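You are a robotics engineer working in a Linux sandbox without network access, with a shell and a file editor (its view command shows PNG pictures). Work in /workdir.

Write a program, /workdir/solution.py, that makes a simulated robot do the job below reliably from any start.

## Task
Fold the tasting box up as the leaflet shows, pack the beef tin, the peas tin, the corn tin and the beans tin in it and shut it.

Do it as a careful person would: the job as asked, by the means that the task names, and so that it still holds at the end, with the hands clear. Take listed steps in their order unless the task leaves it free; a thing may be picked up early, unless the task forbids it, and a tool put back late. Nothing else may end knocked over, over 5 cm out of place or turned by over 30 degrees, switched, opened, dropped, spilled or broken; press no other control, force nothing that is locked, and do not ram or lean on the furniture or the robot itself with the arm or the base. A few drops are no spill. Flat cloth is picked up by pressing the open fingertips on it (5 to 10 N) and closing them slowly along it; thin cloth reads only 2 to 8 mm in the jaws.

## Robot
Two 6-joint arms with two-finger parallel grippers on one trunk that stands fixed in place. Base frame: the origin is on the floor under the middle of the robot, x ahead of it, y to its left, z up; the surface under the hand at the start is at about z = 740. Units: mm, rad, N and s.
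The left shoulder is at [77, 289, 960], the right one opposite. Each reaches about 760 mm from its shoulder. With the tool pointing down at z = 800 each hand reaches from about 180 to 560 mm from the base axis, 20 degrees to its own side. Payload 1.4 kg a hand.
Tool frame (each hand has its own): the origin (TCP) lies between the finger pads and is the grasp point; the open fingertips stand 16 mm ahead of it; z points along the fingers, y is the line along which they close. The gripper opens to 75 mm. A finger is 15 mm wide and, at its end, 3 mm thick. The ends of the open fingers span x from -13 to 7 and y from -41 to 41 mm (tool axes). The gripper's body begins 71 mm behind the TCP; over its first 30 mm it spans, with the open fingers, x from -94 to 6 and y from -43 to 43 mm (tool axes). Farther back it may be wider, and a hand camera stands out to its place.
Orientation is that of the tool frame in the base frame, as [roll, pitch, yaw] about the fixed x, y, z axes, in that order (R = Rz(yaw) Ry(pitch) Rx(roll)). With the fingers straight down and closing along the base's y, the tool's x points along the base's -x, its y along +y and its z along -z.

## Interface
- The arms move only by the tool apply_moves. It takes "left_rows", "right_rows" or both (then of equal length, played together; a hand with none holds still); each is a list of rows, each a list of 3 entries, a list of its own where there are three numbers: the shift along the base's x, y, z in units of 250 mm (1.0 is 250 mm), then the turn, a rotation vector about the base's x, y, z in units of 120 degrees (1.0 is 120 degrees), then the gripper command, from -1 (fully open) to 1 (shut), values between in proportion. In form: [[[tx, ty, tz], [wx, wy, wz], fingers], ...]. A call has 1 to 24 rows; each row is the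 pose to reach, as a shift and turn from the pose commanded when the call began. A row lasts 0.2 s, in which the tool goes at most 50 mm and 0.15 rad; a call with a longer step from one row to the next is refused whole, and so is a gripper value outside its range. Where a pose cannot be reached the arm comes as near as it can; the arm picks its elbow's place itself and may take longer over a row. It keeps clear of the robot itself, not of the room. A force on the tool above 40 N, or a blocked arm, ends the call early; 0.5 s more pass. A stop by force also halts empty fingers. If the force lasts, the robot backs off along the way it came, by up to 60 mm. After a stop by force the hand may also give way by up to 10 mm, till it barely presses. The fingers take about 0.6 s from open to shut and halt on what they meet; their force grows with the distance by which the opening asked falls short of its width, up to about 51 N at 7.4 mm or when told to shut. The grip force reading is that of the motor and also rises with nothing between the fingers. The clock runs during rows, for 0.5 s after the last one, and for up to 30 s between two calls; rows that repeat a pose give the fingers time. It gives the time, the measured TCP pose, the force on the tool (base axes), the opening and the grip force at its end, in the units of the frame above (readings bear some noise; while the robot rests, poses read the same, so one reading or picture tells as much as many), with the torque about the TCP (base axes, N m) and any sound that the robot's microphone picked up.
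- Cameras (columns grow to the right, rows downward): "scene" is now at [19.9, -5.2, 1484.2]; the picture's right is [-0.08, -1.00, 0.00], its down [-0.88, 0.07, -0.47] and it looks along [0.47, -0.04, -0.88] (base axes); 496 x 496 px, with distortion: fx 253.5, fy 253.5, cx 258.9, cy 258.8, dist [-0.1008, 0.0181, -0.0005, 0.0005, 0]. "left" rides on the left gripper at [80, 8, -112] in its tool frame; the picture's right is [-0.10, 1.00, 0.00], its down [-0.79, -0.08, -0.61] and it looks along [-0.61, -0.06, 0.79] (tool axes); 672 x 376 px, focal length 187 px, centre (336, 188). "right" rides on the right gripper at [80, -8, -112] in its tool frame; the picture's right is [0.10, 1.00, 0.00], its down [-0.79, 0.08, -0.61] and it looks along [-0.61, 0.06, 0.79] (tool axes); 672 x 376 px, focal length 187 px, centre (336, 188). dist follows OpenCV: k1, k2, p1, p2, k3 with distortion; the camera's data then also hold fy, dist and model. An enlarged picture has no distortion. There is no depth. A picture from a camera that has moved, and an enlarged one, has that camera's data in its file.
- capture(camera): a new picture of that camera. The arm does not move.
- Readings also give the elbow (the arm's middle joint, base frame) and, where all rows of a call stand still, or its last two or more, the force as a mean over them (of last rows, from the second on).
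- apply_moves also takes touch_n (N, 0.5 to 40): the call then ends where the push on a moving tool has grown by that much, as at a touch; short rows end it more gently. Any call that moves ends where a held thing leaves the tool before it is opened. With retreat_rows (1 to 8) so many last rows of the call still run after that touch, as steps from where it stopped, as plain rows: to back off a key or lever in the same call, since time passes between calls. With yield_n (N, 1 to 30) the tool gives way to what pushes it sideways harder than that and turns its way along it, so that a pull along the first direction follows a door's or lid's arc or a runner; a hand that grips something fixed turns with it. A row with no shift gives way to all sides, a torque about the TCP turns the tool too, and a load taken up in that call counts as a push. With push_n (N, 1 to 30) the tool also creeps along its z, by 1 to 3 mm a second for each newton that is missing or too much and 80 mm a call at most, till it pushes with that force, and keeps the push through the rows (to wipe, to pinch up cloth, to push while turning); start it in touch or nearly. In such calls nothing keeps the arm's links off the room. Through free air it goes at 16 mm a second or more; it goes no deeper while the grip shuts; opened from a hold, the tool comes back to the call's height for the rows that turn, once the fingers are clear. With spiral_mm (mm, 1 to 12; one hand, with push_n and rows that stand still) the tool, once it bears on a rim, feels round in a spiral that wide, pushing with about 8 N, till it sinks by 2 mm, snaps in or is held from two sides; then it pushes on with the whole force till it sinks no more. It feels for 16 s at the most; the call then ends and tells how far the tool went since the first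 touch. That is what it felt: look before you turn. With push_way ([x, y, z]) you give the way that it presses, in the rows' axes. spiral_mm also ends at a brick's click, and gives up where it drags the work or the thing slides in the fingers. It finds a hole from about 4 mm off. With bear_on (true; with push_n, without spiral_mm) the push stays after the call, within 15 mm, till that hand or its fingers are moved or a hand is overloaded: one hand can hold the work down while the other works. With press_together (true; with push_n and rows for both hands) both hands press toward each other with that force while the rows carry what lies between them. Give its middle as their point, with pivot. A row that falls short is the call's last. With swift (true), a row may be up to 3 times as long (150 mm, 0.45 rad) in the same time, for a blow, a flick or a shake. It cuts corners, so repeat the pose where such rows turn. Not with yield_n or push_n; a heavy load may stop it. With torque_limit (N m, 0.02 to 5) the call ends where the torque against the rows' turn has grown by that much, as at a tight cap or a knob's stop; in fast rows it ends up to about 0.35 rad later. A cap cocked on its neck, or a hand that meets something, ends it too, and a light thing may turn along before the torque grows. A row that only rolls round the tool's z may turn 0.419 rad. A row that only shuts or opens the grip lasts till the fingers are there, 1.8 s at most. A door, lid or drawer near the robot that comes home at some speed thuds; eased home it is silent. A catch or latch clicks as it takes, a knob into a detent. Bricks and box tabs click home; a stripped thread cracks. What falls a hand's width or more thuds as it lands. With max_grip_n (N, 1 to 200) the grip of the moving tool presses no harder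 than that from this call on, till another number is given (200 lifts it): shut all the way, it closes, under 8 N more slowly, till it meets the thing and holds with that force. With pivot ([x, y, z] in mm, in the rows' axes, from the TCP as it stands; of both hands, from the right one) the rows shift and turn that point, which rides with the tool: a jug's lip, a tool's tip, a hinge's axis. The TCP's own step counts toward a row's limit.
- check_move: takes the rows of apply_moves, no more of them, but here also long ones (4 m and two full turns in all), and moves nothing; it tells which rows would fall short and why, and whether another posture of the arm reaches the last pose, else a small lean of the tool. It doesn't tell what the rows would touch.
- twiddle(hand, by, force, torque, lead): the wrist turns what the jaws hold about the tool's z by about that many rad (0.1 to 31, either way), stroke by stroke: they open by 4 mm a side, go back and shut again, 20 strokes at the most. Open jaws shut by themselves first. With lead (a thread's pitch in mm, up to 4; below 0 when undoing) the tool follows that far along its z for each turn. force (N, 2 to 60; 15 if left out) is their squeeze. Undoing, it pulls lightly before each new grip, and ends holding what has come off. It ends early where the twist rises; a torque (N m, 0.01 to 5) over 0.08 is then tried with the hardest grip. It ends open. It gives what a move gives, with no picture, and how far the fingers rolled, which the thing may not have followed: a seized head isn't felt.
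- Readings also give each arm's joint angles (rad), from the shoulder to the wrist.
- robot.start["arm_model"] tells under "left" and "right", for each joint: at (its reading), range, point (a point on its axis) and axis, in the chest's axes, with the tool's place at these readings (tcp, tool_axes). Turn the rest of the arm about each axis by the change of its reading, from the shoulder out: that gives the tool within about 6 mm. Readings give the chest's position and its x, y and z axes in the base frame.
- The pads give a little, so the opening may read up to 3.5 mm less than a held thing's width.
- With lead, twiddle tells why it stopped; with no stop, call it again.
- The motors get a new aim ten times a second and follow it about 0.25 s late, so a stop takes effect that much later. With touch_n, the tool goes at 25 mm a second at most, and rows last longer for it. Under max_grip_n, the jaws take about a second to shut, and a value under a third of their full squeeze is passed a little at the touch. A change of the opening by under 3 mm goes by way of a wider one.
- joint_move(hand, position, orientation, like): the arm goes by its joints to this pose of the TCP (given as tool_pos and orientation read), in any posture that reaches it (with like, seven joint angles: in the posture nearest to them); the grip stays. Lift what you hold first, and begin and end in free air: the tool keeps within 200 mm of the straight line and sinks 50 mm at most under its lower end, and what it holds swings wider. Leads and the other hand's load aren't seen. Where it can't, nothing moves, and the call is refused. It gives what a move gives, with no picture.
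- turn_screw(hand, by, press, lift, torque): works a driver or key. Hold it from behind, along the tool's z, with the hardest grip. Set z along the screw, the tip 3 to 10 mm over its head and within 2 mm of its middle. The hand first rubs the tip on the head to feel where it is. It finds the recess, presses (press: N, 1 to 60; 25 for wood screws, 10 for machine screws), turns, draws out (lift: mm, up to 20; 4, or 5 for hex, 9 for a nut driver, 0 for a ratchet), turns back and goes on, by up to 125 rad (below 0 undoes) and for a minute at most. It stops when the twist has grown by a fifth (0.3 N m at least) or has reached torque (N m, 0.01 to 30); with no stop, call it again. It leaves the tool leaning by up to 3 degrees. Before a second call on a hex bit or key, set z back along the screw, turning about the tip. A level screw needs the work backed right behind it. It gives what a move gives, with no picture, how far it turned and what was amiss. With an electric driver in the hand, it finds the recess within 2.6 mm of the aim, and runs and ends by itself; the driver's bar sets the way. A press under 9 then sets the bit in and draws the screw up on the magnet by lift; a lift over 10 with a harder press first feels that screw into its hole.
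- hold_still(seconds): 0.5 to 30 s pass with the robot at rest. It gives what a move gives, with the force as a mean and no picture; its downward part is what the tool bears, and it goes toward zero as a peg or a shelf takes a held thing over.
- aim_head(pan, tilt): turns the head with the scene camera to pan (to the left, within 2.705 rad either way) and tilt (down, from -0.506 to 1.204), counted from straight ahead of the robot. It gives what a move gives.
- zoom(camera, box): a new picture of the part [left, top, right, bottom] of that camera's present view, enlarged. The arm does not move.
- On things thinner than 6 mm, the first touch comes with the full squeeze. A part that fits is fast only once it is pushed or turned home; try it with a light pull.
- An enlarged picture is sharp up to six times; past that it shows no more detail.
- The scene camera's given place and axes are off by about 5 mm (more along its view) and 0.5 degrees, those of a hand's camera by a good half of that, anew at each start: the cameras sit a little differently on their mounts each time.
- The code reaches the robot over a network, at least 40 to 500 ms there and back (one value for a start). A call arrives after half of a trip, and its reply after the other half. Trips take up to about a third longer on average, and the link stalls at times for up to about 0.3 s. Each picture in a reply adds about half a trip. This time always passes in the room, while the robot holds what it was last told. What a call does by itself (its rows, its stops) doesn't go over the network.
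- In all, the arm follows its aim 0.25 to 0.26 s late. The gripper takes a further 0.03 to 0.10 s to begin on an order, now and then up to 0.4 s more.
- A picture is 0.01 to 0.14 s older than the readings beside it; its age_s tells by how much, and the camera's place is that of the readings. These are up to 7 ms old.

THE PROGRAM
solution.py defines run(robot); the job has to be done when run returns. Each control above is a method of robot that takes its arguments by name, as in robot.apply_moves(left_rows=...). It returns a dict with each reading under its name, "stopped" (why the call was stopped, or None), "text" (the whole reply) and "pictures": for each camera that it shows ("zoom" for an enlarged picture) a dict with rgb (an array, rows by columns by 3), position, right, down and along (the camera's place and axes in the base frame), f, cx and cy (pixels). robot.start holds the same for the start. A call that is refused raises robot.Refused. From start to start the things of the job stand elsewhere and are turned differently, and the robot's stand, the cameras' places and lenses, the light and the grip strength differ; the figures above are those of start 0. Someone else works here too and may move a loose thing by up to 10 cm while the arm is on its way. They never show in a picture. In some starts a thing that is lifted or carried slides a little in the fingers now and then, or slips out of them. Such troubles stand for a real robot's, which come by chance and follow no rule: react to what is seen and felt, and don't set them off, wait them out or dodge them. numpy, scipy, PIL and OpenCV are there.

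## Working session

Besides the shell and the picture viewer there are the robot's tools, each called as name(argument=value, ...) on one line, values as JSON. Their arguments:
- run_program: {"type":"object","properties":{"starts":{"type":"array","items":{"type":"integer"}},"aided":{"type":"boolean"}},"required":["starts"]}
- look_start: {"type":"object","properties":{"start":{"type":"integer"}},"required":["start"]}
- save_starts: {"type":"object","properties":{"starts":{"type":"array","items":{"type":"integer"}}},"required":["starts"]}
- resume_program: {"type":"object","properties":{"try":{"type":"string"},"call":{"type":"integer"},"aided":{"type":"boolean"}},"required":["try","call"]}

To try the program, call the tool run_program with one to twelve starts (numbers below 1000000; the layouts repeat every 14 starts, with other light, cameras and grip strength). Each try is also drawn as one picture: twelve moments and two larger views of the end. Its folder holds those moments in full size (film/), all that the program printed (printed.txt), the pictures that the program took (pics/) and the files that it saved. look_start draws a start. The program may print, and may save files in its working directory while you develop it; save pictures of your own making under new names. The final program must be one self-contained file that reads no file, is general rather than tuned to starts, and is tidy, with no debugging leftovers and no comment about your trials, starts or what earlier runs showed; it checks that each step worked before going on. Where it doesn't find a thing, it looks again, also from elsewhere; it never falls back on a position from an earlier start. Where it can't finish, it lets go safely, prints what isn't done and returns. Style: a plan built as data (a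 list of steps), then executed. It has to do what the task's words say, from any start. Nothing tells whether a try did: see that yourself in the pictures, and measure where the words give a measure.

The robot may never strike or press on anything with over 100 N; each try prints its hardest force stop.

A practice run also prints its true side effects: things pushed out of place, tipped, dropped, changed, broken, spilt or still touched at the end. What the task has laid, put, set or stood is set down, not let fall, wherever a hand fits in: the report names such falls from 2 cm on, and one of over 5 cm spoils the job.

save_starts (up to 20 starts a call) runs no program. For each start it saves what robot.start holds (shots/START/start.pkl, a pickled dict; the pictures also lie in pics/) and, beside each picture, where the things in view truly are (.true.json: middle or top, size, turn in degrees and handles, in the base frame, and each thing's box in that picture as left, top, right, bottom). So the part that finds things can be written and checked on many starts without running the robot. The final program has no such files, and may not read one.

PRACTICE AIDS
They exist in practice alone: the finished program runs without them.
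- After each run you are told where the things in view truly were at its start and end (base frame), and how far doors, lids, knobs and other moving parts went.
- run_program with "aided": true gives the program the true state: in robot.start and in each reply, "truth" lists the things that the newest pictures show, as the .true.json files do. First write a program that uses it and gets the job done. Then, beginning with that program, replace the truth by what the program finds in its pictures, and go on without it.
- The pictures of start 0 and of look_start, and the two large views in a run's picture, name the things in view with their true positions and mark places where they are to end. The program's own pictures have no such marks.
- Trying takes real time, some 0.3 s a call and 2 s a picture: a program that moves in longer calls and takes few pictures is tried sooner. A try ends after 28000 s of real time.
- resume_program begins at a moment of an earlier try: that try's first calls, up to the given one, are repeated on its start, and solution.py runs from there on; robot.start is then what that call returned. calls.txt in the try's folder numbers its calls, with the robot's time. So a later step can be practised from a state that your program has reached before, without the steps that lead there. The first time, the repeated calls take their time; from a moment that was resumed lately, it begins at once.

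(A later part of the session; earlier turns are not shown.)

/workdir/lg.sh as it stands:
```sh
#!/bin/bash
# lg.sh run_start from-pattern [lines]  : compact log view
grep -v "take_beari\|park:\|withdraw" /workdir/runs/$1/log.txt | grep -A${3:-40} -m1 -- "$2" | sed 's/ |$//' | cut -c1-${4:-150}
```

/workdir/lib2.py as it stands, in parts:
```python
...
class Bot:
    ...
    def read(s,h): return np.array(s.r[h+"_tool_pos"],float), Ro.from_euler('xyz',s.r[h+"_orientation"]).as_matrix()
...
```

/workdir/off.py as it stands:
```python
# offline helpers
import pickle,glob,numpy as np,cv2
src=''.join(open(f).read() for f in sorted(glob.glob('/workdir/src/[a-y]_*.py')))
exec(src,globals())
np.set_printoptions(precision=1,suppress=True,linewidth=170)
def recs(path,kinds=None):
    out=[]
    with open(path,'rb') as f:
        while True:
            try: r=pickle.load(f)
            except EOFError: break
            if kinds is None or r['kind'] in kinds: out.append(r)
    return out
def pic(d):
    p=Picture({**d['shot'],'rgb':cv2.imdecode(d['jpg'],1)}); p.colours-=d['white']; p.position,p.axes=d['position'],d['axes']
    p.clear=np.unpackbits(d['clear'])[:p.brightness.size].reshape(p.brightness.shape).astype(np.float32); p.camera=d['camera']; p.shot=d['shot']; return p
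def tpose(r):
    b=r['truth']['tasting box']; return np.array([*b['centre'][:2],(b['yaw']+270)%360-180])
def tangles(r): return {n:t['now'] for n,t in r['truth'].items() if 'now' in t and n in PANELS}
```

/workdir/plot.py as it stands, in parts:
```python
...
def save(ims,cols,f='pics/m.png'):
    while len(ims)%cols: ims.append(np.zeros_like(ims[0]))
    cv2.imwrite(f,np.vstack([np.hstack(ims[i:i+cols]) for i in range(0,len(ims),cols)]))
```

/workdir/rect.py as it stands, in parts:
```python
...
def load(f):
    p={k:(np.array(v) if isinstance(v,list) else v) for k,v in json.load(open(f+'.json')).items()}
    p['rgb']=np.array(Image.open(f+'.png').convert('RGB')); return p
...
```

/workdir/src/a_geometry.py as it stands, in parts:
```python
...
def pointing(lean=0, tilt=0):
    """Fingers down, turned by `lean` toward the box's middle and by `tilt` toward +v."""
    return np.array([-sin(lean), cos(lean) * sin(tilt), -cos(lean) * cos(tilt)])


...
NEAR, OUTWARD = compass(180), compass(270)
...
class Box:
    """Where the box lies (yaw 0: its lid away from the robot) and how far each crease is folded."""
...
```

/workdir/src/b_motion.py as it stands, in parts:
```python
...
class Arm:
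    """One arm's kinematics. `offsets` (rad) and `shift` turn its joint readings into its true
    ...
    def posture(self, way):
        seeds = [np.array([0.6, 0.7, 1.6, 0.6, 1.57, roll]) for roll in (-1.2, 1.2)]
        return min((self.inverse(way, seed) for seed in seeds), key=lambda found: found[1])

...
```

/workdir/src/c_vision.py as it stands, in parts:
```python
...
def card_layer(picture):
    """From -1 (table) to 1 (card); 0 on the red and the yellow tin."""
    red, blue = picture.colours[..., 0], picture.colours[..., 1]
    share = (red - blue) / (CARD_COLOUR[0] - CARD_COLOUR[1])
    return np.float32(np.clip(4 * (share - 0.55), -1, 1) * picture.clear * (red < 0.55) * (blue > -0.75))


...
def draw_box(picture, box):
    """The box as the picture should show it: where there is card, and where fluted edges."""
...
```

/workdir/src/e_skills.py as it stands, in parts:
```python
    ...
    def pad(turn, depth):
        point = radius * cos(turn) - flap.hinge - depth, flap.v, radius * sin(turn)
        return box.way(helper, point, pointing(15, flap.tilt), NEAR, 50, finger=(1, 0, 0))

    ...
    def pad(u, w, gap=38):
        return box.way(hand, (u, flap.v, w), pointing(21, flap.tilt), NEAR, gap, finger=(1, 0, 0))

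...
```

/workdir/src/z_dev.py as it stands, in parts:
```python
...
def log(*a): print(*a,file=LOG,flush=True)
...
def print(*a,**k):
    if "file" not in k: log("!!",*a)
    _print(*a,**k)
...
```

```bash
cd /workdir; ./lg.sh 069_start10 "=== raise the front" 62 150 | grep -v hold_down | tail -42; ./lg.sh 069_start8 "=== roll" 46 150
```

```text
[407] raise_fron:1223 r p[22,-142,16] e[2,0,1] F[0,0,2] o73
[409] raise_fron:1226 r p[21,-129,19] e[1,-8,-1] F[2,-5,2] o73
[411] raise_fron:1226 r p[21,-126,30] e[1,-15,-5] F[-3,-2,0] o73 | FW=21
[413] raise_fron:1226 r p[21,-120,43] e[1,-14,-6] F[-1,-3,-1] o73 | WT=2 IW=2 FW=27
[415] raise_fron:1226 r p[21,-114,55] e[1,-12,-6] F[0,-3,-2] o66 | RS=78 WT=5 IW=4 FW=34 box[401,11,0]
[417] raise_fron:1226 r p[22,-105,67] e[2,-13,-6] F[0,-3,-1] o55 | RFE=71 RS=75 WT=8 IW=7 FW=42
[419] raise_fron:1226 r p[21,-87,78] e[1,-8,-3] F[3,-4,-1] o45 | LFE=75 LS=70 RFE=76 RS=72 WT=10 IW=9 FW=56
[421] raise_fron:1226 r p[23,-72,81] e[3,-8,-1] F[2,-4,2] o35 | LFE=82 RFE=83 WT=8 IW=6 FW=72
[423] raise_fron:1226 r p[26,-56,78] e[6,-7,-1] F[0,-2,3] o30 | LFE=89 RFE=89 FW=88
[425] raise_fron:1227 r p[14,-128,134] e[-6,3,1] F[-1,0,-3] o59 | LFE=68 RFE=67 WT=1 IW=1 FW=41
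[432] SEE [400.0,10.2,0.4] d[-1.0,-0.8,0.4] mis1.4 FW=44/41 LS=76/70 RS=82/71 2s
=== roll the inner wall down into its slots (call 432, 666 s real, 441 s robot)
[434] hold_side:1235 l p[-92,-7,75] e[-1,-2,3] F[1,0,2] o44
[435] SEE [400.0,9.5,0.6] d[-1.0,-1.5,0.6] mis1.3 LS=76/70 RS=82/71 1s
[437] hold_side:1238 l p[-91,-6,25] e[1,-1,3] F[1,0,2] o44
[439] hold_side:1238 l p[-92,-6,22] e[0,-2,2] F[-2,-2,2] o44
[441] hold_side:1239 l p[-87,-3,21] e[0,1,1] F[-2,-3,1] o14 | LS=73 box[403,3,1]
[443] hold_side:1240 l p[-83,-3,22] e[4,1,2] F[2,2,2] o2 | LFE=77 LS=89 FW=14 box[401,7,0]
[445] hold_side:1241 l p[-83,-4,19] e[4,0,-1] F[0,1,22] o2
[447] SEE [400.5,6.8,0.2] d[-0.5,-0.2,0.2] mis0.3 LS=95/89 LFE=4/78 14s
[449] roll_front:1260 r p[40,-166,119] e[5,-1,-1] F[3,-1,-1] o0 | LFE=80
[451] roll_front:1265 r p[35,-135,55] e[0,2,1] F[-1,0,-2] o0
[453] roll_front:1267 r p[14,-114,75] e[-1,2,2] F[1,-1,0] o0 | FW=16
[455] roll_front:1267 r p[-1,-87,85] e[-1,2,1] F[2,-3,0] o0
[457] roll_front:1267 r p[0,-58,84] e[0,1,1] F[2,-3,0] o0
[459] roll_front:1268 r p[0,-45,80] e[0,2,1] F[3,-3,0] o0
[461] roll_front:1272 r p[1,-57,62] e[1,0,1] F[1,0,2] o44
[463] roll_front:1272 r p[0,-56,48] e[0,-1,0] F[-1,0,1] o48 | FW=18
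[465] roll_front:1272 r p[5,-57,36] e[0,-1,1] F[0,1,1] o46 | LFE=81
[467] roll_front:1272 r p[15,-56,32] e[0,1,1] F[2,-3,2] o38
[469] roll_front:1272 r p[27,-60,23] e[2,-1,-1] F[1,-2,1] o33 | RFE=63
[471] roll_front:1272 r p[36,-64,17] e[1,-1,-2] F[-2,3,0] o26 | RFE=55 FW=19
[473] roll_front:1275 l p[-85,-5,20] e[0,0,-2] F[1,6,18] o2
[475] roll_front:1276 l p[-84,-4,22] e[1,1,0] F[1,0,0] o30 | LFE=68 LS=81 FW=26
[477] roll_front:1277 l p[-88,-2,70] e[-2,3,-17] F[1,1,0] o30
[480] SEE [399.5,6.2,0.0] d[-1.5,-0.8,0.0] mis0.2 WT=90/1 IW=90/1 RS=90/71 RFE=90/55 7s
[482] roll_front:1280 l p[-67,-73,77] e[-7,-5,-3] F[2,2,0] o0
[484] roll_front:1281 l p[-61,-69,61] e[-1,-1,1] F[0,-1,2] o0
[486] roll_front:1284 l p[-62,-69,41] e[-2,-1,-19] F[1,0,1] o0
[488] roll_front:1285 r p[35,-62,6] e[0,2,1] F[1,-2,0] o30
[490] roll_front:1287 r p[36,-67,4] e[1,3,-1] F[0,4,2] o18
[492] roll_front:1287 r p[35,-68,4] e[0,2,-1] F[1,0,-1] o12
=== roll the inner wall down into its slots (call 476, 771 s real, 585 s robot)
[478] hold_side:1235 l p[-91,-6,75] e[0,-1,3] F[0,0,2] o44
[479] SEE [443.8,11.5,-6.7] d[-2.2,4.5,0.3] mis1.5 LS=78/72 RS=84/74 1s
[481] hold_side:1238 l p[-91,-5,24] e[0,-1,2] F[0,0,2] o44
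[483] hold_side:1238 l p[-90,-5,23] e[1,-1,3] F[0,0,2] o44
[485] hold_side:1239 l p[-85,-3,22] e[1,2,2] F[-1,-6,1] o14 | LS=74 box[446,-1,-7]
[487] hold_side:1240 l p[-83,-3,23] e[3,1,3] F[3,5,4] o2 | LFE=86 FW=33 LS=90 box[446,4,-7]
[489] hold_side:1241 l p[-83,-4,20] e[3,1,0] F[0,1,19] o2
[491] SEE [441.5,8.5,-6.6] d[-4.5,4.5,0.4] mis0.5 LS=99/90 LFE=-0/86 RFE=59/69 19s
[493] roll_front:1260 r p[38,-166,120] e[3,-1,0] F[3,-1,-1] o0
[495] roll_front:1265 r p[40,-150,49] e[5,-12,-5] F[1,-5,1] o0 | FW=40
[497] roll_front:1267 r p[14,-117,73] e[-1,-2,0] F[4,-4,1] o0 | LFE=88 FW=61 RS=71 RFE=78
[499] roll_front:1267 r p[2,-91,83] e[2,-2,0] F[3,-4,1] o0 | IW=3 WT=4 FW=76 RFE=84
[501] roll_front:1267 r p[0,-65,82] e[0,-6,-1] F[3,-4,1] o0 | LFE=90 IW=6 WT=8 FW=91 RFE=92
[503] roll_front:1268 r p[0,-55,78] e[0,-8,-1] F[3,-7,3] o0 | IW=12 WT=17 RFE=95
[505] roll_front:1272 r p[-1,-59,65] e[-1,-2,3] F[1,-2,5] o44 | WT=45 RS=76 RFE=103
[507] roll_front:1272 r p[-1,-55,52] e[-1,0,4] F[2,-1,5] o49 | WT=64 RS=83
[509] roll_front:1272 r p[-1,-51,41] e[-6,5,5] F[0,-2,4] o47 | WT=80 RS=88 RFE=98
[511] roll_front:1272 r p[1,-53,39] e[-14,4,8] F[0,-3,3] o38 | WT=90 RFE=94
[513] roll_front:1272 r p[3,-55,34] e[-22,5,10] F[-5,-2,4] o33 | IW=14 WT=98 RS=90 RFE=90
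[515] roll_front:1272 r p[5,-58,32] e[-30,5,14] F[-5,-4,5] o27 | IW=23
[517] roll_front:1275 l p[-86,-2,20] e[0,0,-3] F[-1,2,18] o2
[519] roll_front:1276 l p[-89,-3,11] e[-2,-2,-12] F[-1,-4,1] o30 | IW=25 box[448,1,-6]
[521] roll_front:1277 l p[-86,1,69] e[1,3,-19] F[0,2,-2] o30
[523] SEE [444.0,4.8,-6.0] d[-4.0,3.8,-0.0] mis0.6 WT=90/98 IW=90/25 2s
[525] roll_front:1280 l p[-66,-75,77] e[-6,-7,-3] F[1,3,0] o0
[527] roll_front:1281 l p[-62,-69,62] e[-2,-1,2] F[-1,-1,1] o0
[529] roll_front:1281 l p[-61,-69,59] e[-3,-1,1] F[-1,-4,0] o0
[531] roll_front:1284 l p[-60,-70,46] e[-1,-2,-13] F[-3,1,11] o0 | IW=26
[533] roll_front:1285 r p[25,-56,10] e[-10,8,6] F[-1,-1,3] o31 | IW=52 WT=97 box[450,0,-5]
[535] roll_front:1287 r p[25,-61,10] e[-10,9,5] F[0,-2,5] o20 | IW=78 WT=85
[537] roll_front:1287 r p[26,-62,10] e[-9,8,5] F[1,-3,6] o15 | IW=96 WT=73 RBE=93 BW=0
[539] roll_front:1287 r p[26,-65,9] e[-9,5,5] F[-2,1,5] o9 | IW=100 WT=80 HEARD click, click
[541] roll_front:1287 r p[26,-65,9] e[-9,5,5] F[0,0,4] o9
[543] roll_front:1287 r p[26,-65,9] e[-9,5,5] F[0,0,4] o9
[545] roll_front:1288 r p[26,-65,9] e[-9,5,5] F[0,1,-1] o29 | IW=98
[547] roll_front:1291 r p[56,-66,63] e[-4,4,-1] F[-1,1,-1] o29
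[549] roll_front:1292 l p[-57,-70,45] e[3,0,-1] F[-7,1,22] o0 | IW=91 WT=88
[559] side_view:850 r p[182,-21,71] e[2,-1,1] F[0,-1,2] o0
[564] SEE [448.5,3.8,-4.7] d[-2.5,4.8,-0.7] mis0.9 FW=90/89 WT=90/89 IW=90/90 2s
=== fold the lid's right wing (call 564, 910 s real, 687 s robot)
[565] TIN beef scene [488,301,4] d[-1.5,3.8,0.0,-0.5]
[565] TIN peas scene [412,390,16] d[-0.5,3.5,0.0,-0.5]
[566] TIN corn scene [331,-234,63] d[-4.2,8.5,0.0,0.5]
[566] TIN beans scene [481,-230,-24] d[-6.2,8.5,0.0,0.5]
[568] slide_box:1046 r p[87,-1,80] e[1,-1,3] F[1,-2,1] o36
[570] slide_box:1047 r p[87,-1,35] e[0,-1,3] F[1,1,2] o36
```

```bash
cd /workdir; for s in 1 8 5; do ./lg.sh 069_start$s "=== fold the tuck" 21 150 | grep -v "hold_down\|==="; echo; done
```

```text
[802] SEE [352.8,2.2,0.6] d[-7.2,-0.8,-0.4] mis0.6 RW=100/92 2s
[804] fold_tuck:1336 r p[58,222,144] e[4,-2,-1] F[0,2,2] o75
[806] fold_tuck:1337 r p[34,245,80] e[4,-3,-4] F[-3,6,0] o75
[808] fold_tuck:1338 r p[31,80,191] e[1,3,-3] F[-1,3,0] o36 | BW=25 box[361,2,1]
[810] fold_tuck:1340 r p[29,96,196] e[-1,4,3] F[0,0,1] o24
[812] fold_tuck:1340 r p[33,88,188] e[2,-1,-3] F[-4,6,2] o24
[814] fold_tuck:1340 r p[28,95,197] e[0,2,2] F[3,-6,-1] o24
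[816] fold_tuck:1341 r p[29,94,197] e[0,1,2] F[0,1,1] o0
[818] fold_tuck:1343 r p[29,113,185] e[1,-5,-5] F[0,0,-1] o0
[820] fold_tuck:1343 r p[29,148,169] e[0,-4,-4] F[-3,4,0] o0
[822] fold_tuck:1343 r p[27,179,149] e[-1,-2,-1] F[1,0,2] o0 | LID=-2
[824] fold_tuck:1343 r p[27,197,130] e[-2,-2,-1] F[-1,0,2] o0
[826] fold_tuck:1343 r p[28,204,118] e[0,-2,-2] F[0,0,2] o0
[828] fold_tuck:1343 r p[27,212,106] e[-2,-1,-2] F[0,0,1] o0
[830] fold_tuck:1344 r p[28,213,107] e[-1,0,-1] F[0,-1,1] o70
[832] fold_tuck:1346 r p[41,197,172] e[-1,0,3] F[0,-1,-2] o70
[839] SEE [354.2,-0.5,0.3] d[-7.8,-1.5,-0.7] mis0.3 BW=23/25 TK=-9/0 RW=100/92 3s

[775] SEE [351.2,-8.0,2.5] d[-0.8,6.0,-0.5] mis0.5 RW=98/91 2s
[777] fold_tuck:1336 r p[55,221,146] e[1,-3,2] F[1,0,1] o75
[779] fold_tuck:1337 r p[32,245,83] e[2,-3,0] F[3,-6,0] o75
[781] fold_tuck:1338 r p[30,80,193] e[0,3,-1] F[0,-1,-2] o36 | BW=34 box[353,-15,3]
[783] fold_tuck:1340 r p[30,95,195] e[0,3,2] F[2,-6,-2] o24
[785] fold_tuck:1340 r p[32,89,189] e[2,-2,-3] F[-2,6,1] o24
[787] fold_tuck:1340 r p[29,96,197] e[0,2,1] F[2,-5,-1] o24
[789] fold_tuck:1341 r p[29,95,197] e[1,1,1] F[1,-3,-1] o0
[791] fold_tuck:1343 r p[30,113,186] e[1,-5,-4] F[-2,5,1] o0
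[793] fold_tuck:1343 r p[30,149,168] e[2,-3,-5] F[-2,5,1] o0
[795] fold_tuck:1343 r p[29,179,149] e[1,-3,-2] F[0,-1,2] o0
[797] fold_tuck:1343 r p[27,197,130] e[-1,-2,-1] F[-1,-1,1] o0
[799] fold_tuck:1343 r p[29,204,118] e[1,-2,-2] F[1,0,2] o0
[801] fold_tuck:1343 r p[28,212,106] e[-1,-1,-3] F[0,-1,2] o0
[803] fold_tuck:1344 r p[28,213,108] e[0,0,-1] F[0,1,-1] o71
[805] fold_tuck:1346 r p[42,198,174] e[0,0,5] F[0,-1,-2] o71 | BW=29
[812] SEE [353.2,-11.2,2.3] d[-0.8,4.8,-0.7] mis0.4 BW=27/29 TK=-4/0 RW=98/91 3s

[801] SEE [348.8,-11.2,0.2] d[-3.2,0.8,-0.8] mis0.4 RW=98/91 2s
[803] fold_tuck:1336 r p[58,221,143] e[4,-4,2] F[-1,0,2] o75
[805] fold_tuck:1337 r p[33,246,82] e[3,-3,2] F[4,-7,1] o75
[807] fold_tuck:1338 r p[28,89,195] e[-2,13,1] F[1,2,2] o36 | BW=75 LID=9
[809] fold_tuck:1340 r p[28,100,196] e[-2,7,3] F[2,-5,-1] o24
[811] fold_tuck:1340 r p[33,89,190] e[2,2,-2] F[-4,6,2] o24 | BW=77
[813] fold_tuck:1340 r p[29,94,196] e[0,4,2] F[3,-5,-2] o24 | LID=6
[815] fold_tuck:1341 r p[29,93,197] e[0,3,2] F[2,-3,0] o2 | TK=8
[817] fold_tuck:1343 r p[29,115,189] e[0,1,1] F[0,2,3] o2 | LID=14 TK=32 box[352,-14,1]
[819] fold_tuck:1343 r p[30,150,173] e[1,1,1] F[-2,2,2] o2 | LID=10 TK=63
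[821] fold_tuck:1343 r p[30,178,150] e[1,-1,2] F[0,0,3] o2 | LID=8 TK=86
[823] fold_tuck:1343 r p[30,195,132] e[1,-1,2] F[-1,1,2] o2 | TK=102
[825] fold_tuck:1343 r p[30,202,120] e[1,-1,1] F[-1,0,3] o2 | LID=6 TK=115
[827] fold_tuck:1343 r p[31,210,108] e[2,0,1] F[-2,-1,3] o2 | TK=126
[829] fold_tuck:1344 r p[30,210,110] e[1,0,2] F[0,0,2] o70 | LID=2 TK=64
[831] fold_tuck:1346 r p[44,195,173] e[2,1,5] F[0,-1,-2] o70 | BW=29
[838] SEE [350.0,-14.2,-0.2] d[-3.0,0.8,-0.2] mis0.4 BW=30/29 TK=68/64 RW=98/91 3s
```

```bash
cd /workdir; ./lg.sh 069_start3 "=== fold the lid's right wing" 52 140 | tail -42
```

```text
[576] SEE [340.2,-3.0,-0.2] d[-10.8,3.0,-0.2] mis0.7 RS=90/90 2s
[578] hold_down:1069 r p[97,192,63] e[2,0,3] F[1,0,1] o0
[580] hold_down:1070 r p[97,192,18] e[2,0,3] F[1,-2,1] o0
[582] hold_down:1071 r p[95,191,-4] e[0,-1,-19] F[1,-2,5] o0
[583] SEE [340.2,-3.0,-0.6] d[-10.8,3.0,-0.6] mis0.7  2s
[585] loosen:1098 l p[-113,191,68] e[-3,-1,2] F[0,-1,2] o50
[587] touch_down:1079 l p[-112,192,17] e[-2,0,2] F[0,-1,1] o50
[589] touch_down:1080 l p[-111,191,9] e[-2,-1,3] F[-1,0,1] o50
[591] touch_down:1081 l p[-112,192,4] e[-2,0,-3] F[-1,0,7] o50
[593] loosen:1101 l p[-90,192,2] e[-23,0,-4] F[-10,-5,6] o50
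[595] loosen:1102 l p[-89,193,20] e[-24,1,-15] F[-7,1,-3] o50 | RW=4
[597] loosen:1103 l p[-26,194,132] e[-9,2,-11] F[-3,1,0] o50 | RW=42 LW=3 box[352,-28,-1]
[599] loosen:1105 l p[-112,192,54] e[-2,0,-3] F[-1,-4,-1] o50 | RW=1 LW=1 box[354,0,-2]
[602] loosen:1109 r p[91,193,0] e[-3,1,-20] F[-1,0,-1] o0 | RW=4
[608] hold_down:1069 l p[-43,182,62] e[-1,0,2] F[0,-1,1] o0 | RW=9
[610] hold_down:1070 l p[-43,182,17] e[-1,0,2] F[0,0,1] o0
[612] hold_down:1071 l p[-42,181,-1] e[0,-1,-16] F[-1,-1,9] o0
[613] SEE [343.8,3.5,-1.3] d[-10.2,3.5,0.7] mis0.6 RW=0/9 2s
[615] fold_flap:1130 r p[116,191,69] e[1,-1,2] F[-1,-1,1] o38
[617] fold_flap:1131 r p[114,192,8] e[1,0,2] F[0,0,1] o38
[619] fold_flap:1132 r p[49,194,35] e[1,2,1] F[2,-5,0] o38 | RW=14
[621] fold_flap:1136 r p[45,194,37] e[1,2,2] F[3,-6,0] o38
[623] fold_flap:1136 r p[39,189,29] e[1,-3,1] F[2,-5,1] o28
[625] fold_flap:1136 r p[40,191,24] e[1,-1,3] F[0,0,2] o20
[627] fold_flap:1144 r p[42,190,20] e[0,-2,2] F[-1,0,1] o20
[629] fold_flap:1144 r p[44,190,17] e[0,-2,2] F[-1,2,0] o20
[631] fold_flap:1144 r p[46,191,15] e[0,-1,2] F[-1,1,1] o20
[633] fold_flap:1144 r p[46,191,13] e[0,-1,2] F[0,-1,0] o20
[635] fold_flap:1144 r p[45,191,10] e[0,-1,2] F[1,-2,1] o20
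[637] fold_flap:1144 r p[45,191,8] e[-1,-1,3] F[0,0,3] o20
[639] fold_flap:1146 r p[96,196,81] e[-1,4,-3] F[0,0,-2] o20
[648] SEE [343.2,2.5,-1.7] d[-10.8,3.5,0.3] mis0.8 RW=20/14 3s
[650] hold_down:1069 r p[98,190,62] e[3,-2,2] F[1,1,2] o0
[652] hold_down:1070 r p[96,191,17] e[1,-1,2] F[1,-3,1] o0
[654] hold_down:1071 r p[96,190,-4] e[1,-2,-19] F[1,-1,6] o0 | RW=3
[655] SEE [346.0,0.2,-1.7] d[-8.0,1.2,0.3] mis0.9 RW=20/3 2s
[657] loosen:1098 l p[-111,193,71] e[-1,1,4] F[-1,-1,2] o50 | RW=1
[659] touch_down:1079 l p[-112,190,16] e[-2,-2,2] F[0,1,1] o50
[661] touch_down:1080 l p[-112,192,9] e[-2,0,3] F[0,-3,1] o50
[663] touch_down:1081 l p[-111,192,4] e[-1,0,-3] F[-1,-6,6] o50
[665] loosen:1101 l p[-91,192,3] e[-23,0,-4] F[-8,-2,8] o51
[667] loosen:1102 l p[-89,195,21] e[-23,3,-14] F[-5,7,0] o51 | RW=5
```

```bash
cd /workdir; cat > s1.py <<'EOF'
import re,glob,sys
for d in sorted(glob.glob('runs/06[9]*')):
    L=open(d+'/log.txt').read().split('\n'); cur={}; key=None; out=[]
    for l in L:
        if l.startswith('==='):
            m=re.search(r"(right|left) (side|wing)",l); key=(m.group(1)[0]+m.group(2)[0]).upper() if m else None
            if key: out.append('\n   '+key+':')
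        if '|' in l:
            for k,v in re.findall(r' ([A-Z]+)=(-?\d+)',l.split('|')[1]): cur[k]=int(v)
        if key and 'loosen:1103' in l: out.append('max%d(e%s)'%(cur.get(key,0),re.search(r'e\[(-?\d+)',l).group(1)))
        if key and 'fold_flap:1130' in l: out.append('set%d'%cur.get(key,0))
        if key and 'fold_flap:1131' in l: out.append('w'+re.search(r'p\[.*?,.*?,(-?\d+)',l).group(1))
        if key and 'fold_flap:1132' in l: out.append('->%d;'%cur.get(key,0))
        if key and 'hold_down:1071' in l: out.append('pin%s'%re.search(r'p\[.*?,.*?,(-?\d+)',l).group(1))
        if key and l.startswith('!!'): out.append('!!')
    print(d[5:],' '.join(out))
EOF
python3 s1.py; ./lg.sh 069_start0 "=== fold the lid's left wing" 32 150
```

```text
069_start0 
   RS: pin0 max2(e-2) max42(e-20) pin-3 set14 w6 ->65; 
   LS: pin-3 max41(e23) pin0 set13 w6 ->64; 
   RW: pin0 max43(e-18) pin-1 set9 w8 ->48; 
   LW: pin-2 max1(e3) max52(e7) max49(e11) pin1 !! pin-2 max1(e3) max53(e6) max57(e6) !! pin1 set18 w8 ->78;
069_start1 
   RS: pin-1 max5(e0) max44(e-16) pin-2 set14 w7 ->66; 
   LS: pin-3 max41(e25) pin0 set12 w7 ->70; 
   RW: pin0 max41(e-14) pin-1 set8 w9 ->48; 
   LW: pin0 max36(e20) pin1 !! pin-2 max44(e13) pin1 set13 w8 ->77;
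069_start10 
   RS: pin-1 max40(e-25) pin-3 set9 w7 ->42; 
   LS: pin-3 max40(e24) pin-1 set12 w7 ->66;
069_start3 
   RS: pin-5 max2(e0) max44(e-14) pin-2 set14 w7 ->71; 
   LS: pin-2 max41(e23) pin-4 set13 w7 ->69; 
   RW: pin-4 max42(e-9) pin-1 set9 w8 ->14; pin-4 max40(e-15) pin0 set9 w9 ->13; pin-4 max37(e-30) pin0 set8 w8 ->13; !!
069_start4 
069_start5 
   RS: !! pin-3 max2(e-1) max45(e-13) pin-1 set14 w7 ->71; 
   LS: pin-2 max41(e23) pin-2 set12 w7 ->72; 
   RW: pin-1 max0(e-1) max39(e-28) pin-2 set8 w7 ->36; 
   LW: pin-2 max38(e28) pin-1 set8 w7 ->63;
069_start8 
   RS: pin-3 max1(e0) max41(e-23) pin-1 set12 w8 ->58; 
   LS: pin-1 max41(e23) pin-3 set13 w7 ->64; 
   RW: pin-2 max40(e-23) pin0 set9 w8 ->42; 
   LW: pin-1 max37(e24) pin-1 set7 w8 ->43;
069_start9 
   RS: pin-3 max2(e-2) max44(e-12) pin-1 set14 w7 ->73; 
   LS: pin-1 max38(e28) pin-3 set11 w8 ->65;
=== fold the lid's left wing (call 638, 993 s real, 748 s robot)
[640] hold_down:1069 l p[-98,192,63] e[-3,0,3] F[0,0,1] o0
[642] hold_down:1070 l p[-97,193,17] e[-2,1,2] F[0,0,1] o0
[644] hold_down:1071 l p[-97,191,-2] e[-2,-1,-17] F[-4,-3,10] o0
[645] SEE [340.5,0.0,-0.1] d[1.5,2.0,0.9] mis0.5  2s
[647] loosen:1098 r p[72,189,68] e[0,-3,1] F[0,-1,1] o50
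[649] touch_down:1079 r p[73,192,16] e[1,0,2] F[0,-1,2] o50
[651] touch_down:1080 r p[73,192,9] e[1,0,2] F[1,-2,1] o50
[653] touch_down:1081 r p[72,191,6] e[0,-1,-1] F[0,1,6] o50
[655] loosen:1101 r p[52,191,5] e[20,-1,-2] F[10,-5,6] o50
[657] loosen:1102 r p[51,193,17] e[20,1,-13] F[6,1,-2] o50 | LW=3
[659] loosen:1103 r p[-7,193,119] e[3,1,0] F[-1,3,0] o50 | LW=1 box[357,-35,7]
[661] loosen:1105 r p[73,192,56] e[1,0,0] F[1,-4,0] o50
[664] touch_down:1079 r p[74,187,14] e[3,-5,0] F[1,-5,1] o50
[666] touch_down:1080 r p[74,190,8] e[2,-2,1] F[2,-5,1] o50
[668] touch_down:1081 r p[73,191,6] e[1,-1,-1] F[2,-5,6] o50
[670] loosen:1101 r p[61,190,4] e[29,-2,-3] F[12,-7,7] o50
[672] loosen:1102 r p[60,191,17] e[30,-1,-13] F[10,2,-2] o50 | LW=4
[674] loosen:1103 r p[-3,194,118] e[7,2,-1] F[1,4,1] o50 | LW=52 box[355,-2,8]
[676] loosen:1105 r p[72,196,57] e[0,4,1] F[3,-5,1] o50 | LW=4 box[353,-33,4]
[679] touch_down:1079 r p[75,189,14] e[3,-3,0] F[3,-7,2] o50
[681] touch_down:1080 r p[75,188,9] e[3,-4,2] F[1,-2,2] o50 | LW=1
[683] touch_down:1081 r p[75,188,6] e[3,-4,-1] F[3,-7,5] o50
[685] loosen:1101 r p[67,187,3] e[35,-5,-4] F[13,-7,7] o51
[687] loosen:1102 r p[65,189,15] e[35,-3,-15] F[10,2,0] o51 | RW=100 LW=3
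[689] loosen:1103 r p[0,192,118] e[11,0,-1] F[3,-1,1] o50 | LW=49 box[356,-6,6]
[691] loosen:1105 r p[72,195,57] e[0,3,0] F[1,-2,0] o50 | LW=3 box[362,-44,7]
[694] loosen:1109 l p[-89,197,2] e[7,5,-20] F[1,2,0] o0 | LW=6 box[361,-42,9]
[700] hold_down:1069 r p[42,183,63] e[0,1,3] F[0,0,1] o0 | LW=13
[702] hold_down:1070 r p[43,182,16] e[1,0,1] F[0,1,0] o0
[704] hold_down:1071 r p[41,180,1] e[-1,-2,-14] F[6,-6,14] o0
[705] SEE [363.8,-39.8,9.6] d[2.8,2.2,0.6] mis0.5 LW=0/13 3s
!! fold the lid's left wing: the box has been moved
```

```bash
cd /workdir; grep -A26 -m1 "=== shut" runs/069_start0/log.txt | cut -c1-330; grep "SEE" runs/069_start0/log.txt | tail -12 | head -8 | cut -c1-120
```

```text
=== shut the lid (call 1100, 1712 s real, 1280 s robot)
[1102] shut_lid:1479 r p[36,241,148] e[4,-5,-7] F[-1,3,-1] o0 |
[1104] shut_lid:1480 r p[11,263,106] e[1,-3,3] F[-1,2,0] o0 |
[1106] shut_lid:1480 r p[9,269,105] e[0,0,4] F[1,-2,0] o0 | BW=26 TK=71
[1108] shut_lid:1480 r p[10,268,103] e[0,1,3] F[2,-4,0] o0 | TK=68 box[349,-17,3]
[1110] shut_lid:1481 r p[7,245,124] e[-3,9,10] F[3,-5,0] o0 | BW=20 TK=88 box[322,-13,0] beef[361,23,3] peas[298,26,3] corn[363,-50,3] beans[299,-52,3]
[1112] shut_lid:1484 r p[10,182,150] e[0,0,-5] F[0,1,-2] o0 | LBE=84 BW=35 TK=66 box[309,-11,-1] beef[349,24,3] peas[285,28,3] corn[350,-48,3] beans[285,-49,3]
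[1114] shut_lid:1484 r p[9,135,176] e[-1,-2,-2] F[-2,5,0] o0 |
[1116] shut_lid:1484 r p[10,94,188] e[0,-1,-3] F[-2,4,1] o15 |
[1118] shut_lid:1484 r p[9,54,188] e[-1,-3,-2] F[-2,4,0] o30 |
[1120] shut_lid:1484 r p[10,24,178] e[0,-2,-2] F[-2,3,0] o40 |
[1126] SEE [312.5,-9.2,179.9] d[3.5,1.8,180.9] mis1.1 BW=100/35 LID=73/0 TK=-10/66 LBE=93/84 LW=120/95 RBE=91/85 RW=98/91 46s
[1128] shut_lid:1484 r p[4,-11,158] e[1,-1,2] F[0,1,0] o40 |
[1130] shut_lid:1484 r p[4,-5,156] e[1,0,2] F[-4,2,-2] o40 |
[1132] shut_lid:1484 r p[5,-27,126] e[1,2,1] F[-3,4,-1] o40 |
[1134] shut_lid:1484 r p[5,-40,102] e[1,3,3] F[-4,5,0] o40 |
[1135] SEE [312.0,-9.2,179.7] d[3.0,1.8,180.7] mis1.1 BW=100/35 LID=71/0 TK=-10/66 LBE=93/84 LW=120/95 RBE=91/85 RW=98/91 3s
[1137] shut_lid:1490 l p[-12,88,126] e[-12,-3,112] F[3,2,0] o10 | SHORT left hand would fall short: row 14, 15, 16, 17, 18, 19, 20, 21, 22, 23, 24 (row 14: the arm would meet the other arm; short by 26.0 mm and 0.035 rad; no clear posture rea
!! shut the lid: a hand did not get where it was sent
[1139] withdraw:1580 r p[6,-46,104] e[-3,0,0] F[-1,1,-1] o40 |
[1141] withdraw:1577 l p[-18,87,126] e[-6,-2,-1] F[1,1,2] o30 |
[1143] park:435 l p[-5,86,140] e[-444,21,-40] F[2,2,0] o30 r p[-8,-46,137] e[413,-106,-43] F[-3,3,0] o40 | STOP stopped in row 4 (left hand): the arm was blocked (arm near the other arm); the commanded pose is now the meas SHORT left hand would fall short: row 3 (row 3: the arm would meet the other arm; short by 13.0 mm and 0.01
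!! while withdrawing: stopped in row 4 (left hand): the arm was blocked (arm near the other arm); the commanded pose is now the measured one
[1145] park:435 l p[37,86,144] e[-402,21,-36] F[-2,-3,0] o30 r p[-48,-37,141] e[373,-97,-39] F[2,-3,0] o40 | SHORT left hand would fall short: row 3, 4 (row 3: the arm would meet the other arm; short by 25.0 mm and 0.035 rad; another posture of the arm reaches the last pose) right han
!! while withdrawing: a hand did not get where it was sent
[1147] park:435 l p[36,85,143] e[-403,21,-37] F[0,0,0] o30 r p[-49,-37,141] e[372,-97,-39] F[1,0,1] o40 | STOP stopped in row 2 (left hand): the arm was blocked (arm near the other arm); the commanded pose is now the meas SHORT left hand would fall short: row 2 (row 2: the arm would meet the other arm; short by 25.0 mm and 0.035
!! while withdrawing: stopped in row 2 (left hand): the arm was blocked (arm near the other arm); the commanded pose is now the measured one
[815] SEE [337.2,-5.0,0.4] d[2.2,2.0,0.4] mis0.5 LW=26/18 2s
[850] SEE [337.2,-4.5,0.2] d[2.2,1.5,0.2] mis0.5 LW=96/96 2s
[857] SEE [337.0,-4.0,0.2] d[2.0,3.0,0.2] mis0.4  2s
[890] SEE [347.5,-11.5,1.8] d[2.5,1.5,-0.2] mis0.5 BW=31/32 RW=98/91 2s
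[897] SEE [347.8,-10.8,1.5] d[2.8,2.2,-0.5] mis0.5 RW=98/91 2s
[934] SEE [349.8,-14.0,1.5] d[2.8,1.0,-0.5] mis0.4 BW=29/79 TK=68/66 RW=98/91 5s
[974] SEE [350.8,-13.0,1.1] d[2.8,2.0,0.1] mis0.4 LBE=93/83 RW=98/91 1s
[1017] SEE [349.5,-12.8,1.2] d[2.5,2.2,0.2] mis0.4 LBE=93/83 RW=98/91 1s
```

```bash
cd /workdir; ./lg.sh 069_start5 "=== shut" 52 130 | tail -38
```

```text
[1022] shut_lid:1484 r p[9,57,192] e[-1,1,0] F[-2,3,2] o30 | BW=82 LID=11 TK=86
[1024] shut_lid:1484 r p[9,27,182] e[-1,1,1] F[-2,4,1] o40 | RBE=90 BW=90 LID=15 LBE=90 TK=89
[1025] SEE [356.2,-14.0,0.0] d[-1.8,0.0,0.0] mis0.3 BW=81/90 LID=27/15 TK=68/89 RW=98/91 4s
[1027] shut_lid:1484 r p[10,-6,159] e[0,-1,0] F[-2,2,1] o40 | LID=29 TK=90
[1029] shut_lid:1484 r p[10,-31,130] e[0,-2,-1] F[-2,1,2] o40 | LID=43
[1031] shut_lid:1484 r p[10,-45,104] e[0,-3,0] F[1,-1,3] o40 | LID=56 TK=87
[1032] SEE [356.2,-14.5,0.0] d[-2.8,-0.5,0.0] mis0.1 BW=94/90 LID=54/56 TK=68/87 RW=98/91 4s
[1034] shut_lid:1490 l p[0,89,15] e[0,-3,1] F[-4,-4,1] o0
[1036] shut_lid:1491 l p[0,88,10] e[0,2,0] F[2,3,1] o0
[1038] shut_lid:1491 l p[0,88,10] e[0,4,0] F[1,4,0] o0
[1040] shut_lid:1491 l p[0,88,10] e[0,6,0] F[2,6,1] o0
[1042] shut_lid:1492 l p[3,95,-2] e[3,13,-12] F[-1,2,6] o0
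[1043] SEE [356.2,-14.5,0.0] d[-2.8,-0.5,0.0] mis0.1 TK=68/88 RW=98/91 1s
[1045] shut_lid:1499 r p[8,-51,95] e[2,-2,0] F[1,0,2] o40 | LID=61 TK=81
[1047] shut_lid:1499 r p[9,-47,87] e[3,-5,-2] F[2,-4,1] o40 | LID=65 TK=88
[1049] shut_lid:1499 r p[7,-44,89] e[1,-5,-2] F[1,-3,0] o40 | LID=63 TK=94
[1051] shut_lid:1499 r p[7,-39,84] e[1,-7,-2] F[1,-4,2] o40 | TK=105
[1053] shut_lid:1499 r p[7,-38,83] e[1,-7,-2] F[2,-5,2] o40 | LID=65 TK=107
[1055] shut_lid:1499 r p[7,-40,71] e[1,-7,0] F[0,-3,5] o40 | LID=71 TK=110
[1057] shut_lid:1499 r p[7,-41,67] e[1,-7,-1] F[0,-3,4] o40 | LID=74
[1059] shut_lid:1499 r p[7,-44,58] e[1,-7,0] F[1,-2,4] o40 | LID=79 TK=107
[1061] shut_lid:1505 r p[6,-45,58] e[-1,-3,-1] F[-2,1,1] o40
[1063] shut_lid:1508 l p[-58,112,71] e[-1,-9,-17] F[2,4,0] o0 | BW=88 LID=81 TK=104
[1067] SEE [355.8,-14.8,-0.1] d[-3.2,0.2,-0.1] mis1.5 BW=94/88 LID=82/83 TK=68/101 RW=98/91 2s
[1069] shut_lid:1512 r p[5,-40,64] e[-5,8,5] F[2,-1,2] o40 | TK=92 box[365,-14,0] beef[404,23,3] peas[340,24,3] corn[404,-52,3] be
[1071] shut_lid:1512 r p[6,-39,67] e[-4,9,4] F[1,-1,2] o40
[1073] shut_lid:1512 r p[6,-38,67] e[-4,9,2] F[1,-2,2] o40
[1075] shut_lid:1512 r p[8,-36,67] e[-2,7,0] F[1,-3,2] o40 | LID=86
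[1077] shut_lid:1512 r p[8,-37,62] e[-2,4,1] F[1,-2,2] o40 | LID=89 TK=90
[1079] shut_lid:1514 r p[8,-38,59] e[-2,3,2] F[0,-3,2] o40 | LID=91
[1081] shut_lid:1514 r p[9,-38,57] e[-1,3,3] F[0,1,3] o40 | TK=88
[1083] shut_lid:1514 r p[9,-38,55] e[-1,2,3] F[-1,-1,2] o40 | LID=93
[1085] shut_lid:1517 r p[11,-40,73] e[1,0,-4] F[0,-1,-1] o40
[1092] side_view:850 r p[183,-23,72] e[3,-3,2] F[0,0,1] o0
[1097] SEE [362.0,-13.2,-0.6] d[-3.0,0.8,-0.6] mis0.7 BW=94/87 LID=88/93 TK=72/86 RW=98/91 7s
!! The box is folded, packed and shut.
spent {'apply_moves': 1164, 'joint_move': 59, 'aim_head': 1, 'capture': 21, 'zoom': 97, 'check_move': 3} cpu 116
END call 1097, 1712 s real {'RFE': 90, 'RS': 90, 'LFE': 90, 'RBE': 89, 'LS': 89, 'WT': 88, 'FW': 89, 'IW': 91, 'BW': 87, 'RW': 91,
```

```bash
cd /workdir; cat > r1.py <<'EOF'
from off import *
st=pickle.load(open('runs/069_start5/state.pkl','rb'))
arm=Arm(st['model']['right'],np.array([0,0,960.]))
def need(bx,u,v,w,lean,spine=OUTWARD):
    b=Box(bx,0,0)
    for tilt in range(-30,60,2):
        way=b.way('right',(u,v,w),pointing(lean,tilt),spine)
        q,err=arm.posture(way)
        if err<0.5: return tilt
for bx in (320,335,350,367):
    for u in (10,50):
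        print(bx,u,[(lean,need(bx,u,245,100,lean),need(bx,u,268,100,lean)) for lean in (20,30,40,50,60)])
EOF
python3 r1.py
```

```text
320 10 [(20, 10, 14), (30, 4, 10), (40, 0, 6), (50, -6, 0), (60, -12, -6)]
320 50 [(20, 6, 10), (30, 2, 6), (40, -2, 2), (50, -8, -2), (60, -12, -6)]
335 10 [(20, 14, 18), (30, 8, 14), (40, 4, 8), (50, -2, 4), (60, -8, 0)]
335 50 [(20, 8, 14), (30, 4, 10), (40, 0, 6), (50, -4, 2), (60, -8, -2)]
350 10 [(20, 16, 22), (30, 12, 16), (40, 6, 12), (50, 2, 8), (60, -4, 4)]
350 50 [(20, 12, 18), (30, 8, 14), (40, 4, 10), (50, 0, 6), (60, -4, 4)]
367 10 [(20, 20, 26), (30, 16, 20), (40, 10, 16), (50, 6, 14), (60, 2, 10)]
367 50 [(20, 16, 20), (30, 12, 18), (40, 8, 14), (50, 6, 12), (60, 2, 8)]
```

```bash
cd /workdir; mkdir -p data/r069; for s in 0 1 3 4 5 8 9 10; do cp runs/069_start$s/rec.pkl data/r069/$s.pkl; done; cp runs/068_start2/rec.pkl data/r069/2.pkl; cat >> off.py <<'EOF'
def overlay(p,b,colour=(0,0,255)):
    im=np.ascontiguousarray(p.shot_rgb if hasattr(p,'shot_rgb') else np.clip(p.rgb,0,255).astype(np.uint8))
    card,_=draw_box(p,b); cs,_=cv2.findContours(np.uint8(card>127),cv2.RETR_LIST,cv2.CHAIN_APPROX_NONE)
    im[p.clear==0]//=2; cv2.drawContours(im,cs,-1,colour,1); return im
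def show(ims,path='pics/m.png'):
    from PIL import Image
    h=max(i.shape[0] for i in ims); Image.fromarray(np.hstack([np.pad(i if i.ndim==3 else np.dstack([i]*3),((0,h-i.shape[0]),(0,4),(0,0))) for i in ims])).save(path)
EOF
cat > v2.py <<'EOF'
from off import *
r=recs('data/r069/4.pkl',['box'])[0]; p=pic(r['pics'][0]); print(r['before'][0],r['after'][0],tpose(r))
show([overlay(p,Box(*r['after'][0])),np.uint8(127+127*card_layer(p))])
EOF
python3 v2.py
```

```text
[436. -40. -36.] [436. -40. -36.] [457. -46. -35.]
```

View /workdir/pics/m.png

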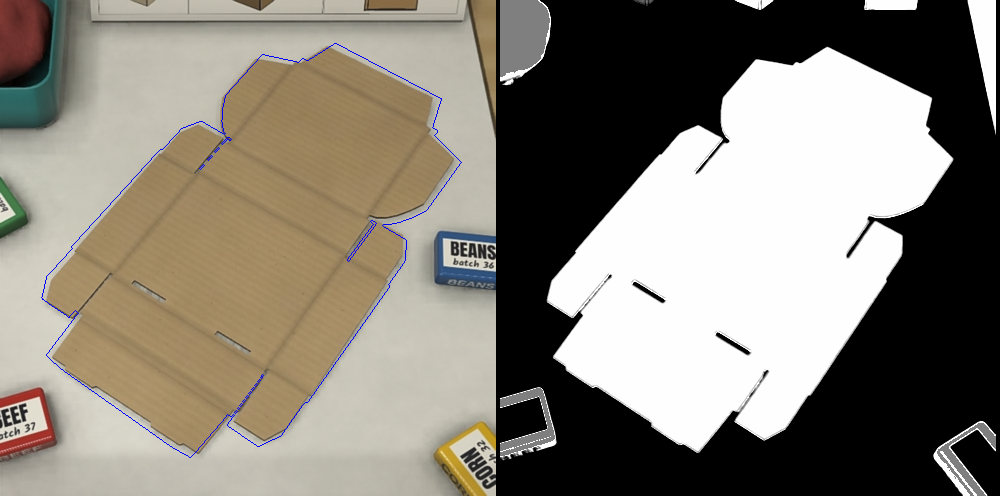

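```bash
cd /workdir; grep -B7 -m1 "found nothing" runs/069_start5/log.txt | cut -c1-170; grep -B5 -A1 -m1 "was blocked" runs/069_start9/log.txt | cut -c1-250; for s in 0 1 3 5; do echo "# $s"; ./lg.sh 069_start$s "=== roll" 50 150 | grep "roll_front:12\(72\|8[4-7]\|92\)\|hold_side:1240" | sed 's/.*roll_front:12//; s/F\[[^]]*\]//; s/STOP.*//' | tr '\n' ';' | cut -c1-1150; echo; done
```

```text
[46] move_tin_a:1016 l p[-167,-224,61] e[-1,0,1] F[0,-2,1] o0 |
[47] TIN beef left [217,186,76] d[-7.2,0.5,0.0,0.0]
[49] slide:935 l p[-166,-228,34] e[-1,-1,2] F[0,0,2] o0 | beef[281,213,0]
[51] slide:935 l p[-165,-227,32] e[-1,-1,2] F[-1,-2,1] o0 |
[53] slide:936 l p[-166,-227,21] e[-1,-1,1] F[0,-1,2] o0 |
[55] slide:937 l p[-166,-226,3] e[-1,0,-16] F[-1,0,2] o0 |
[57] slide:937 l p[-165,-226,0] e[0,0,-4] F[1,4,4] o0 |
!! fold up the right side: the finger has found nothing to press on
[739] roll_front:1272 r p[36,-64,16] e[1,-2,-2] F[-3,1,0] o27 | RFE=48
[741] roll_front:1275 l p[-82,-2,26] e[-1,-2,-4] F[1,5,20] o2 |
[743] roll_front:1276 l p[-86,-10,15] e[-5,-9,-15] F[-2,-4,0] o30 | LS=84 FW=14
[745] roll_front:1277 l p[-86,-6,75] e[-5,-6,-20] F[-2,-3,0] o30 |
[748] SEE [494.5,2.2,-1.2] d[-3.5,-0.8,-0.2] mis0.2 FW=19/14 WT=90/1 IW=90/1 LFE=96/58 RS=90/78 RFE=90/49 9s
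[750] roll_front:1280 l p[-61,-66,82] e[-1,2,2] F[-1,-4,0] o0 | STOP stopped in row 4 (left hand): the arm was blocked; the commanded pose is now the measured one
!! roll the inner wall down into its slots: stopped in row 4 (left hand): the arm was blocked; the commanded pose is now the measured one
# 0
[461] hold_side:1240 l p[-84,-4,22] e[2,0,2]  o2 | LFE=87 LS=91 FW=37 box[399,-6,-3];72 r p[0,-62,63] e[0,-4,1]  o44 | RS=78 RFE=104 WT=51;72 r p[0,-58,51] e[0,-3,3]  o49 | RS=84 WT=68;72 r p[1,-54,41] e[-4,2,5]  o46 | RS=88 RFE=96 WT=84;72 r p[2,-55,38] e[-13,2,7]  o37 | RS=90 RFE=93 WT=94;72 r p[6,-56,34] e[-19,3,10]  o34 | RFE=90 WT=98 IW=18;72 r p[6,-60,32] e[-29,2,14]  o27 | IW=31 ;72 r p[9,-59,31] e[-26,3,12]  o26;84 l p[-59,-68,44] e[-2,0,-14]  o0 | IW=36;85 r p[26,-59,8] e[-9,5,4]  o29 | WT=97 IW=57 box[403,-18,-2];87 r p[28,-64,6] e[-7,6,2]  o20 | LS=89 WT=82 IW=83;87 r p[29,-65,6] e[-6,5,2]  o15 | WT=71 IW=100 box[405,-19,-2];87 r p[30,-67,6] e[-5,3,2]  o9 | WT=80 HEARD click, click;87 r p[30,-67,6] e[-5,3,2]  o9;87 r p[30,-67,6] e[-5,3,2]  o9;92 l p[-50,-68,43] e[9,0,-1]  o0 | WT=90 IW=90;

# 1
[463] hold_side:1240 l p[-83,-3,22] e[5,1,2]  o2 | LFE=80 LS=89 FW=18 box[400,-6,-2];72 r p[-1,-61,62] e[-1,-4,1]  o43 | RFE=105 RS=77 WT=51;72 r p[-1,-56,50] e[-1,-1,1]  o48 | RFE=102 RS=86 WT=72;72 r p[0,-54,41] e[-5,2,5]  o47 | RFE=96 RS=88 WT=84;72 r p[1,-54,38] e[-14,3,7]  o38 | RFE=92 RS=90 WT=96 IW=11;72 r p[6,-56,33] e[-19,3,9]  o34 | RFE=90 WT=98 IW=20;72 r p[4,-59,33] e[-31,3,15]  o30 | IW=28 ;72 r p[13,-60,28] e[-22,3,10]  o24 | IW=41;84 l p[-60,-70,45] e[-2,-1,-14]  o0;85 r p[31,-61,7] e[-4,3,2]  o32 | IW=59 box[406,-20,1];87 r p[32,-65,6] e[-3,5,2]  o20 | WT=80 IW=86;87 r p[32,-69,7] e[-3,1,2]  o16 | RS=88 WT=70 IW=108 ;87 r p[33,-68,5] e[-2,2,1]  o12;87 r p[34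,-69,5] e[-1,1,1]  o9 | FW=90 WT=77 IW=103;87 r p[34,-69,5] e[-1,1,1]  o8;87 r p[34,-69,5] e[-1,1,1]  o8;92 l p[-54,-69,43] e[6,0,-2]  o0 | WT=89 IW=90;

# 3
[465] hold_side:1240 l p[-83,-3,22] e[3,1,1]  o2 | LFE=81 LS=89 FW=20 box[408,1,-2];72 r p[0,-60,63] e[0,-2,1]  o44 | IW=14 WT=47 RFE=103 RS=77;72 r p[-1,-55,51] e[-1,0,2]  o49 | WT=63 RFE=105 RS=82;72 r p[0,-52,41] e[-5,4,5]  o47 | IW=12 WT=78 RFE=100 RS=87;72 r p[1,-54,38] e[-14,3,7]  o38 | WT=89 RFE=94 RS=89;72 r p[5,-56,33] e[-20,3,9]  o34 | WT=98 RFE=90;72 r p[8,-59,30] e[-27,3,12]  o27 | IW=24;84 l p[-61,-70,44] e[-2,-2,-15]  o0 | IW=28;85 r p[22,-58,10] e[-13,6,6]  o29 | IW=53 box[411,-5,0];87 r p[25,-63,10] e[-10,7,5]  o19 | IW=80 WT=84;87 r p[26,-63,9] e[-9,7,5]  o15 | IW=97 WT=73;87 r p[26,-65,9] e[-9,5,5]  o9 | IW=110 WT=70 box[413,-5,1];87 r p[26,-65,9] e[-9,5,5]  o9;87 r p[26,-65,9] e[-9,5,5]  o9;84 l p[-55,-72,46] e[5,-1,1]  o0;85 r p[33,-64,4] e[-2,0,1]  o30;87 r p[34,-68,1] e[-1,2,-1]  o18;87 r p[34,-67,1] e[-1,3,-1]  o12 | box[412,-7,0];87 r p[34,-68,1] e[-1,2,-1]  o9 | IW=106 WT=75;87 r p[35,-67,1] e[0,3,-1]  o9;87 r p[35,-67,1] e[0,3,-1]  o9;92 l p[-53,-71,44] e[2,0,-2]  o0 | IW=90 WT=89 box[412,-9,0];

# 5
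[480] hold_side:1240 l p[-83,-2,22] e[4,2,2]  o2 | LFE=86 LS=90 FW=34 box[406,-5,-7];72 r p[-1,-59,62] e[-1,-2,1]  o44 | RFE=104 RS=76 WT=49;72 r p[0,-54,51] e[0,0,2]  o49 | RS=83 WT=65;72 r p[0,-52,41] e[-5,4,5]  o47 | RFE=99 RS=87 WT=79;72 r p[1,-54,38] e[-14,3,7]  o38 | RFE=94 RS=89 WT=90;72 r p[5,-56,33] e[-20,3,9]  o33 | RFE=90 WT=98;72 r p[9,-61,30] e[-26,2,12]  o26 | WT=96 IW=33 ;72 r p[8,-61,31] e[-27,2,12]  o26 | ;72 r p[11,-60,29] e[-24,3,11]  o26;84 l p[-60,-71,45] e[0,-3,-15]  o0;85 r p[22,-57,11] e[-13,7,6]  o30 | IW=52;87 r p[22,-62,11] e[-13,8,6]  o21 | WT=88 IW=73 box[411,-12,-5];87 r p[23,-62,10] e[-12,8,6]  o18 | WT=80 IW=84;87 r p[23,-62,10] e[-12,8,6]  o18;87 r p[23,-62,11] e[-12,8,7]  o18 | IW=87;87 r p[23,-63,10] e[-12,7,6]  o14 | WT=71 IW=101;84 l p[-57,-73,46] e[3,-2,1]  o0;85 r p[33,-64,5] e[-2,0,2]  o30;87 r p[35,-69,2] e[0,1,-1]  o18;87 r p[35,-68,1] e[0,2,-1]  o12 | box[410,-14,-5];87 r p[36,-69,1] e[1,1,-1]  o9 | WT=79 IW=101;87 r p[36,-69,1] e[1,1,-1]  o9 | HEARD click, click;87 r p[35,-69,1] e[0,1,-1]  o9;92 l p[-56,-72,44] e[1,1,-2]  o0 | WT=87 IW=92;
```

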